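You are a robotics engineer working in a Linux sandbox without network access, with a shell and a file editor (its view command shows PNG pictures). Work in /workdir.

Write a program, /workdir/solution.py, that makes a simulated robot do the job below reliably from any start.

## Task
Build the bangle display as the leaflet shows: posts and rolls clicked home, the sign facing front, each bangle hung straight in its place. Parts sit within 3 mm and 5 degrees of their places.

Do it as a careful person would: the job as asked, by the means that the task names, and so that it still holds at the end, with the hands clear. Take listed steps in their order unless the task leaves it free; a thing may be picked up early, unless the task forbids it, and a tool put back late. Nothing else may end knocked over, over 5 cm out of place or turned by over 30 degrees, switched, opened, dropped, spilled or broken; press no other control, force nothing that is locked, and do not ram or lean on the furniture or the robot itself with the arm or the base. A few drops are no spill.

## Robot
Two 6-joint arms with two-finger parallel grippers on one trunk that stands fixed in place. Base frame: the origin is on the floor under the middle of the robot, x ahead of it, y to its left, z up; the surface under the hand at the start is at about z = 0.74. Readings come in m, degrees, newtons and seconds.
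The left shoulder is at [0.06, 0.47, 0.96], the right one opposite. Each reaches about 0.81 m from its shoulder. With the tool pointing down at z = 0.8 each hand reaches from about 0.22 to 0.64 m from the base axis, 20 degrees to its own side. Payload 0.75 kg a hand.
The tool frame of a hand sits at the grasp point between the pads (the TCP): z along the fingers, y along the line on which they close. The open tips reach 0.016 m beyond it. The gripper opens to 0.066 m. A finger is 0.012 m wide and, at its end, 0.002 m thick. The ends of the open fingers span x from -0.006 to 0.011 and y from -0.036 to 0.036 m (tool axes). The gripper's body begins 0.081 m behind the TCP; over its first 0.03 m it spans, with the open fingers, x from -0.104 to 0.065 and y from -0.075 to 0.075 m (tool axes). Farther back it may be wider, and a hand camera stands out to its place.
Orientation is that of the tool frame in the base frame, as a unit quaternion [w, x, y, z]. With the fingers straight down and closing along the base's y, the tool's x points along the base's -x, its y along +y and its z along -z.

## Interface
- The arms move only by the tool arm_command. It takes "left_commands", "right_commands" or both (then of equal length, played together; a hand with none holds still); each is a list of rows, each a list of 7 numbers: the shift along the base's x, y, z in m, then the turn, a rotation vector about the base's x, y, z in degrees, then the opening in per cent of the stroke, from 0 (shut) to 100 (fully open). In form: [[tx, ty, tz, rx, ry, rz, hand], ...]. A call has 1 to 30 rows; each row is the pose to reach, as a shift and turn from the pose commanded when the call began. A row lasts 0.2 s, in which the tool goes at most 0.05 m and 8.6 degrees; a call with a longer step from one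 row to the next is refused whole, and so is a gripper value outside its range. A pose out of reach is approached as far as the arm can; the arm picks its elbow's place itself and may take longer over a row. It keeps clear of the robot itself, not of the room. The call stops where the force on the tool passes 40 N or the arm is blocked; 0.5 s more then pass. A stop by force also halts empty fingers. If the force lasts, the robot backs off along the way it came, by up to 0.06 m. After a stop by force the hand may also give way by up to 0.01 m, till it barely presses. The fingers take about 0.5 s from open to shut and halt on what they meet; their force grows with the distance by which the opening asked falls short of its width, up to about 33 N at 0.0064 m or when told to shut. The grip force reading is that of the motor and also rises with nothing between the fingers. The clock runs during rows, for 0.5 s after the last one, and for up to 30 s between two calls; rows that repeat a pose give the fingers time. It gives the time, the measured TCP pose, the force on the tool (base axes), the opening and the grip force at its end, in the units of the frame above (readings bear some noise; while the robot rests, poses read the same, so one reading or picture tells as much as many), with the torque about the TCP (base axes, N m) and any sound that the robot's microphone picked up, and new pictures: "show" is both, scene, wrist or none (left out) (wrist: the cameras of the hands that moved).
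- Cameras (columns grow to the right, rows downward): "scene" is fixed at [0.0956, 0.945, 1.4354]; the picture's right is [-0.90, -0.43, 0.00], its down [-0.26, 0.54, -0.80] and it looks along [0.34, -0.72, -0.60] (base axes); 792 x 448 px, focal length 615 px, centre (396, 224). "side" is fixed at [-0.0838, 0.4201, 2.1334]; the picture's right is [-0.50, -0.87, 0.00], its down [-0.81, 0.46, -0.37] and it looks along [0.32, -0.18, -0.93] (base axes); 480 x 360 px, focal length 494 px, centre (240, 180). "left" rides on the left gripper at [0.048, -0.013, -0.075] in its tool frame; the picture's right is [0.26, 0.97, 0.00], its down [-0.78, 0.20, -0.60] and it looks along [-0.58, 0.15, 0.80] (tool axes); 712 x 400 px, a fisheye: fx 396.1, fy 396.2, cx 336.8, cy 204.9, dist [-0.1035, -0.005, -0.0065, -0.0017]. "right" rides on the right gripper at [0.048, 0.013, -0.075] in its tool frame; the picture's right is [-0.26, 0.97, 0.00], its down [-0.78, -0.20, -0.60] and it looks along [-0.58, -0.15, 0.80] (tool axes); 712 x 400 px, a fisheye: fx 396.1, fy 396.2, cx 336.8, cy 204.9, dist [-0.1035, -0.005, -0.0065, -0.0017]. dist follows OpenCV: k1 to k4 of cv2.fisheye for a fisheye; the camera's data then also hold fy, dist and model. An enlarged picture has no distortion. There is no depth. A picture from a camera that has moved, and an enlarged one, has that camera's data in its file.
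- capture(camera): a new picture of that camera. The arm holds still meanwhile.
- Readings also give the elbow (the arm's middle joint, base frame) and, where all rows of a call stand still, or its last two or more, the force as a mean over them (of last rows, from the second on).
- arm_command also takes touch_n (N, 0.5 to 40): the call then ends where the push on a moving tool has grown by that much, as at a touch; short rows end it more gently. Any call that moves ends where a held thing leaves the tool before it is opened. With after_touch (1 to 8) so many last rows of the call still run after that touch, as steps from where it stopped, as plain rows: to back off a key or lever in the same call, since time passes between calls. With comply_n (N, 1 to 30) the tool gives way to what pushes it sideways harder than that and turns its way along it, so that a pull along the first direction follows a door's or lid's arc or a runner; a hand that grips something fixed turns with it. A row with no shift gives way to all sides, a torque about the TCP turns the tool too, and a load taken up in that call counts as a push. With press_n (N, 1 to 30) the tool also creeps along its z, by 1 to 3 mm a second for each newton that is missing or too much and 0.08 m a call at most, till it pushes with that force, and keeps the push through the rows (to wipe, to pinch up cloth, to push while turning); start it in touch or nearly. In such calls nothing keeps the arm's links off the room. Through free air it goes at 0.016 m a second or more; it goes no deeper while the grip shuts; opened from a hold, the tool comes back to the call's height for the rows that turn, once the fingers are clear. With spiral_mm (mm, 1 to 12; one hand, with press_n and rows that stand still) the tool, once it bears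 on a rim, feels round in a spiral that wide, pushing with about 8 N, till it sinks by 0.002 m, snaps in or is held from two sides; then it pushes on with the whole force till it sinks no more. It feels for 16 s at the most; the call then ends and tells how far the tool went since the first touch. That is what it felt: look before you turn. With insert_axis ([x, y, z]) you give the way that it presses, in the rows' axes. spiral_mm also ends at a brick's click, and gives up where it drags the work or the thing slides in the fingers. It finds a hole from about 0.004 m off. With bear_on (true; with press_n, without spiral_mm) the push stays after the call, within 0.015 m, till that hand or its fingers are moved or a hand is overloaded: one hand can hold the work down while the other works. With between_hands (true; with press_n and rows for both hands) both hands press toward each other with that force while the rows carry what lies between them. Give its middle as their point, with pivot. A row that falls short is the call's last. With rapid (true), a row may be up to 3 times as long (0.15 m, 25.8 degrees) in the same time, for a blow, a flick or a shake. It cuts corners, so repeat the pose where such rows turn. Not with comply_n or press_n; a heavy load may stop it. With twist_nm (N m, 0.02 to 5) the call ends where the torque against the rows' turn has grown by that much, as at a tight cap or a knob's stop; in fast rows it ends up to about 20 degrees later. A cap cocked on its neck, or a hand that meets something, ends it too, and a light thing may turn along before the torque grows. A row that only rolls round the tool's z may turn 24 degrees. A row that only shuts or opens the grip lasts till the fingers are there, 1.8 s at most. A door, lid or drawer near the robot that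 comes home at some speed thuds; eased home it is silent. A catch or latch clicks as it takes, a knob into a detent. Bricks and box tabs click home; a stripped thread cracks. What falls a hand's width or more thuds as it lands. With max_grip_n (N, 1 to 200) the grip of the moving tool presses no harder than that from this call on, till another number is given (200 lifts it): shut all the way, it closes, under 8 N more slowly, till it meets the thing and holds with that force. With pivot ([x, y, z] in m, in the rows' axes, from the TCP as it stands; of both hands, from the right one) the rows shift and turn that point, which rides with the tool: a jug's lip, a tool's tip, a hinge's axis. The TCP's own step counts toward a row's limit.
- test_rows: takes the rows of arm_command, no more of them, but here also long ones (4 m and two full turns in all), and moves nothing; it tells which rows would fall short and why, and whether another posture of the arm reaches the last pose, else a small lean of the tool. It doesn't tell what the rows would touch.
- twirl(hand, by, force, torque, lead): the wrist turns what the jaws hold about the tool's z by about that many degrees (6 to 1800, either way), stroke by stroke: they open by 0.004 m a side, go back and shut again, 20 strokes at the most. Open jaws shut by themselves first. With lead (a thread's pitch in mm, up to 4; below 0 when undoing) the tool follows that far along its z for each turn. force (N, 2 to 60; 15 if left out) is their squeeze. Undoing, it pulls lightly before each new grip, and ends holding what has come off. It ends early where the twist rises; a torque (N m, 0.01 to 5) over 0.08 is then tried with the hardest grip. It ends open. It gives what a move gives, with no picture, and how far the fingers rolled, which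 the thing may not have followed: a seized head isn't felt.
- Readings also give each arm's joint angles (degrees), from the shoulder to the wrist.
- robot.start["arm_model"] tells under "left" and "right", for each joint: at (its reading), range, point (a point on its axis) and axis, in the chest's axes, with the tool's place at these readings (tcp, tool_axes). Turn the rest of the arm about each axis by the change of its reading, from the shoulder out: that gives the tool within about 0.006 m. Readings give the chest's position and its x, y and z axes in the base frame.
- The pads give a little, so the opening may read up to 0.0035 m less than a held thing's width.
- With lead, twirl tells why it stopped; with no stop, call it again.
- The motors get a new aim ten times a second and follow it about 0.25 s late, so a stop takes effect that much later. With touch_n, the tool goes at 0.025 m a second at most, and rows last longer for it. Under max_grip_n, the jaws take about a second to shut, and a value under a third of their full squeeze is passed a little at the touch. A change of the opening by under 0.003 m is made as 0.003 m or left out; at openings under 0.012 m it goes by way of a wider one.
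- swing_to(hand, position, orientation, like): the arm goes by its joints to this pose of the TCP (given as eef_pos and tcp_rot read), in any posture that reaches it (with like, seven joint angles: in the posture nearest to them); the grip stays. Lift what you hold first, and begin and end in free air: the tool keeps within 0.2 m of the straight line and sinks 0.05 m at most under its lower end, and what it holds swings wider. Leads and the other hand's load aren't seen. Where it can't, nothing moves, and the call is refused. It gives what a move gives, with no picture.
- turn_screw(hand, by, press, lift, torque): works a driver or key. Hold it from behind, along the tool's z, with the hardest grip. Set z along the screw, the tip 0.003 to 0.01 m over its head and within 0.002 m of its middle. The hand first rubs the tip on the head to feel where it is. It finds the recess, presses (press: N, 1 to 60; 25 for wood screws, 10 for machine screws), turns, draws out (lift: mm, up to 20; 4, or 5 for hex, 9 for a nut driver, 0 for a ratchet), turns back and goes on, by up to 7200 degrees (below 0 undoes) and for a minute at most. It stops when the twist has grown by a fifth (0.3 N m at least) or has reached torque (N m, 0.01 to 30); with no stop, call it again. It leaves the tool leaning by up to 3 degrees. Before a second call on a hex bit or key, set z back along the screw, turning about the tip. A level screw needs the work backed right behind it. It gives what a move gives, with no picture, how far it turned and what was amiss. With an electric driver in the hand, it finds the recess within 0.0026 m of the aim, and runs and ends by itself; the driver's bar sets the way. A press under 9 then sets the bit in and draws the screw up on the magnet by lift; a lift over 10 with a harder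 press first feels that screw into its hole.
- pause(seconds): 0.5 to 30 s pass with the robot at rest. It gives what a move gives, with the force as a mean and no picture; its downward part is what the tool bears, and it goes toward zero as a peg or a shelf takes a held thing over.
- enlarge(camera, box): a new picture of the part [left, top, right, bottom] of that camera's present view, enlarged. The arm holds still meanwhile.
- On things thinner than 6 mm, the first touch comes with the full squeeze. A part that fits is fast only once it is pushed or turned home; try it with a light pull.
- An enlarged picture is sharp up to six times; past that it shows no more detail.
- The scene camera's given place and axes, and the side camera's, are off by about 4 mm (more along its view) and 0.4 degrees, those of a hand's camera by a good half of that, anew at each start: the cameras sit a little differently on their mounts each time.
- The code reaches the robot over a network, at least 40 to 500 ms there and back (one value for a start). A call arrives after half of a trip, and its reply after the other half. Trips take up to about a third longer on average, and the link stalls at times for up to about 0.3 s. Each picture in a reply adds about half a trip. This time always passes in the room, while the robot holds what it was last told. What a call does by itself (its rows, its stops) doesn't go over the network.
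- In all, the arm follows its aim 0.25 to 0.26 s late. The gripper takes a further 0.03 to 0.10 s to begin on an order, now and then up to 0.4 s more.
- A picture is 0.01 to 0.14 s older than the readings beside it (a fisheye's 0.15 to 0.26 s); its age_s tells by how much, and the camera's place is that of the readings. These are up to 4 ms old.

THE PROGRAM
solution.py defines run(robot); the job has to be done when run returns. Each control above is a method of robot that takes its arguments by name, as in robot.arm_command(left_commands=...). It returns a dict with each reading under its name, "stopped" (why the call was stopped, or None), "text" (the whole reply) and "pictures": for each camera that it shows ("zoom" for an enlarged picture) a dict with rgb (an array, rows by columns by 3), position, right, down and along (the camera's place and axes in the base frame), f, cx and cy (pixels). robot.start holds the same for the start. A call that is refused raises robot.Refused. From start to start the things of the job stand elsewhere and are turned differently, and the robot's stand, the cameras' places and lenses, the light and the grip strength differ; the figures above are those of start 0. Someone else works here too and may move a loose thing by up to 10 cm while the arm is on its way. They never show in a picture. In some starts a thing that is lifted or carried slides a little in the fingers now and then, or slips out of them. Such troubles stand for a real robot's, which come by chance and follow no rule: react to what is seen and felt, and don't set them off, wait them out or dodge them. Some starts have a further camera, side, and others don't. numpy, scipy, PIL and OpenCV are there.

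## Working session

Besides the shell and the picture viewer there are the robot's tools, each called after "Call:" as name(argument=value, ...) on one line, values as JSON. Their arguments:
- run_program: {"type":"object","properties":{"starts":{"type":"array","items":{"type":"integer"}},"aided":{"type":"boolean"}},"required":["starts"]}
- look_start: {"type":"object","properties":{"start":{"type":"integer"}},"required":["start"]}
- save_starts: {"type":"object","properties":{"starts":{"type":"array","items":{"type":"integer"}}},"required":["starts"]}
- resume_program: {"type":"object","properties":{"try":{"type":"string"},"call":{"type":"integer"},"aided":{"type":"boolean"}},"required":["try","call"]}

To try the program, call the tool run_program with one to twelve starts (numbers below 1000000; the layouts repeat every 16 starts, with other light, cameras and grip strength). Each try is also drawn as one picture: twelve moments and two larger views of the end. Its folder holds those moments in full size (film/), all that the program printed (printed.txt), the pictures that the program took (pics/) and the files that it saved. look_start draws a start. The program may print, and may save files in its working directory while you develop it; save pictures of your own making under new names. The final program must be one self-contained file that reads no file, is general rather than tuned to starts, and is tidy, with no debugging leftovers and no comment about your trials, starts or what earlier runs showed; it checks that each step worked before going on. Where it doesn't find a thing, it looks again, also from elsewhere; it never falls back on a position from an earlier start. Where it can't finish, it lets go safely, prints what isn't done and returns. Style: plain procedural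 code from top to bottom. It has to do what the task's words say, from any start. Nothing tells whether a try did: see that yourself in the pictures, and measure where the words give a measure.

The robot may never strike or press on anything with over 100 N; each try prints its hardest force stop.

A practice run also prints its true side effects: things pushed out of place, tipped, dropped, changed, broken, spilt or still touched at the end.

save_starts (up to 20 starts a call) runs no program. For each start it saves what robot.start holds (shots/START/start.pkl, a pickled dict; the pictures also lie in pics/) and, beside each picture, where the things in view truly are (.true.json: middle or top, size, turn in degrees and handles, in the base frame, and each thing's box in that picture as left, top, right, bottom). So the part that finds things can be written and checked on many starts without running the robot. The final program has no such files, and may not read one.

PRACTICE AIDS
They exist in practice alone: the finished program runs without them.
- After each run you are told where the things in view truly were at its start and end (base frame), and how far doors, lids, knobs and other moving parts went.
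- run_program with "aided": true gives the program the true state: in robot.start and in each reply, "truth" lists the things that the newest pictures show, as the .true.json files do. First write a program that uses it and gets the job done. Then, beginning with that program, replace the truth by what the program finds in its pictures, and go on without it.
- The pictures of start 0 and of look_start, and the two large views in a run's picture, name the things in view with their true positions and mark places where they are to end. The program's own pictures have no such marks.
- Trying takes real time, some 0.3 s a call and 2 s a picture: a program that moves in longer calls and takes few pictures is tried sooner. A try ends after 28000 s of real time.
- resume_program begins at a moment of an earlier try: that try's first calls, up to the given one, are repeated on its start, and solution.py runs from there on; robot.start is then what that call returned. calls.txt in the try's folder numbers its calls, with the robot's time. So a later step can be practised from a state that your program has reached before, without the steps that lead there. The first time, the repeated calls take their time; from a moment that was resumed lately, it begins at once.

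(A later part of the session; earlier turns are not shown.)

View /tmp/a.png

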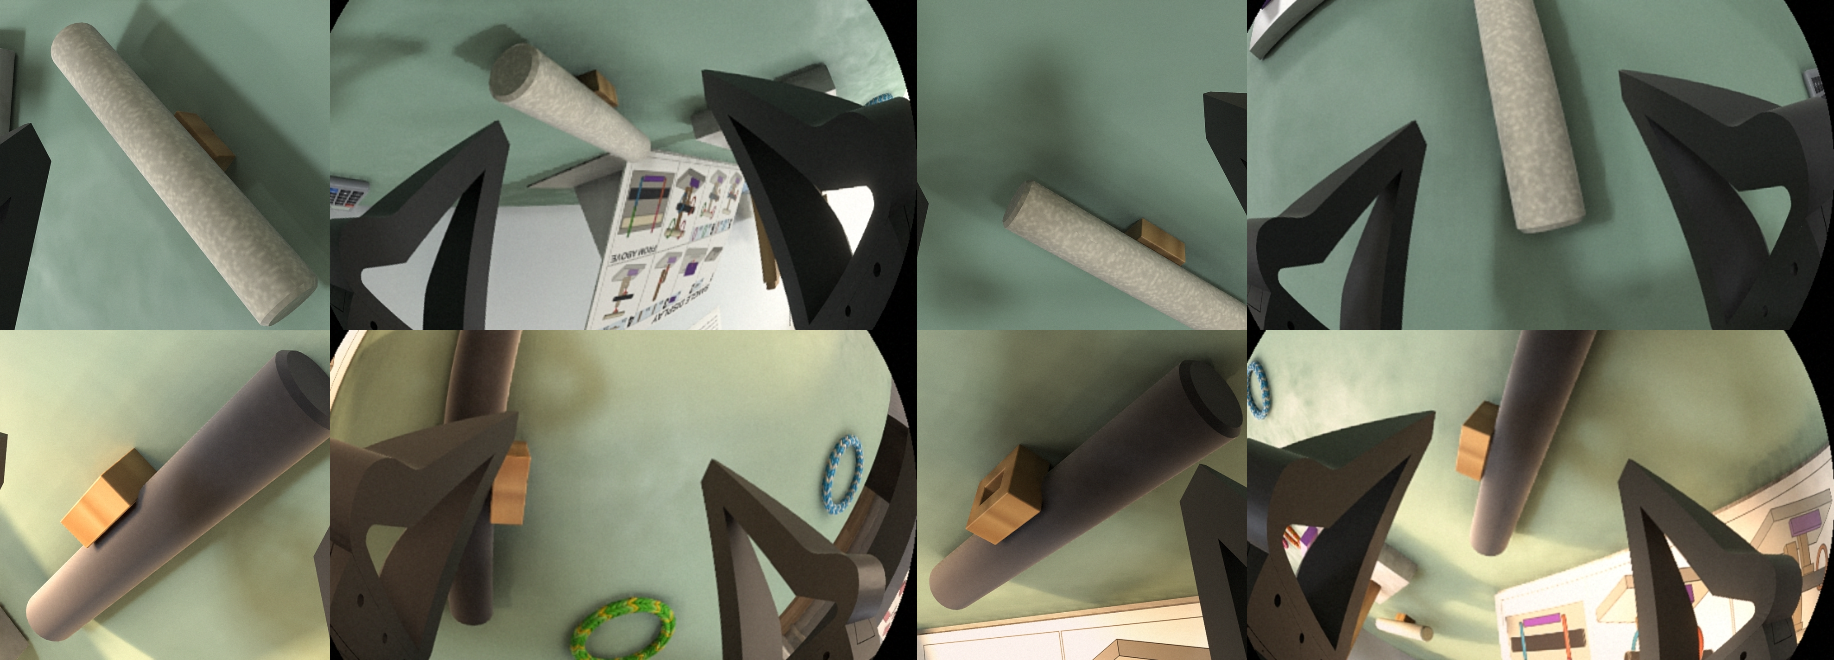

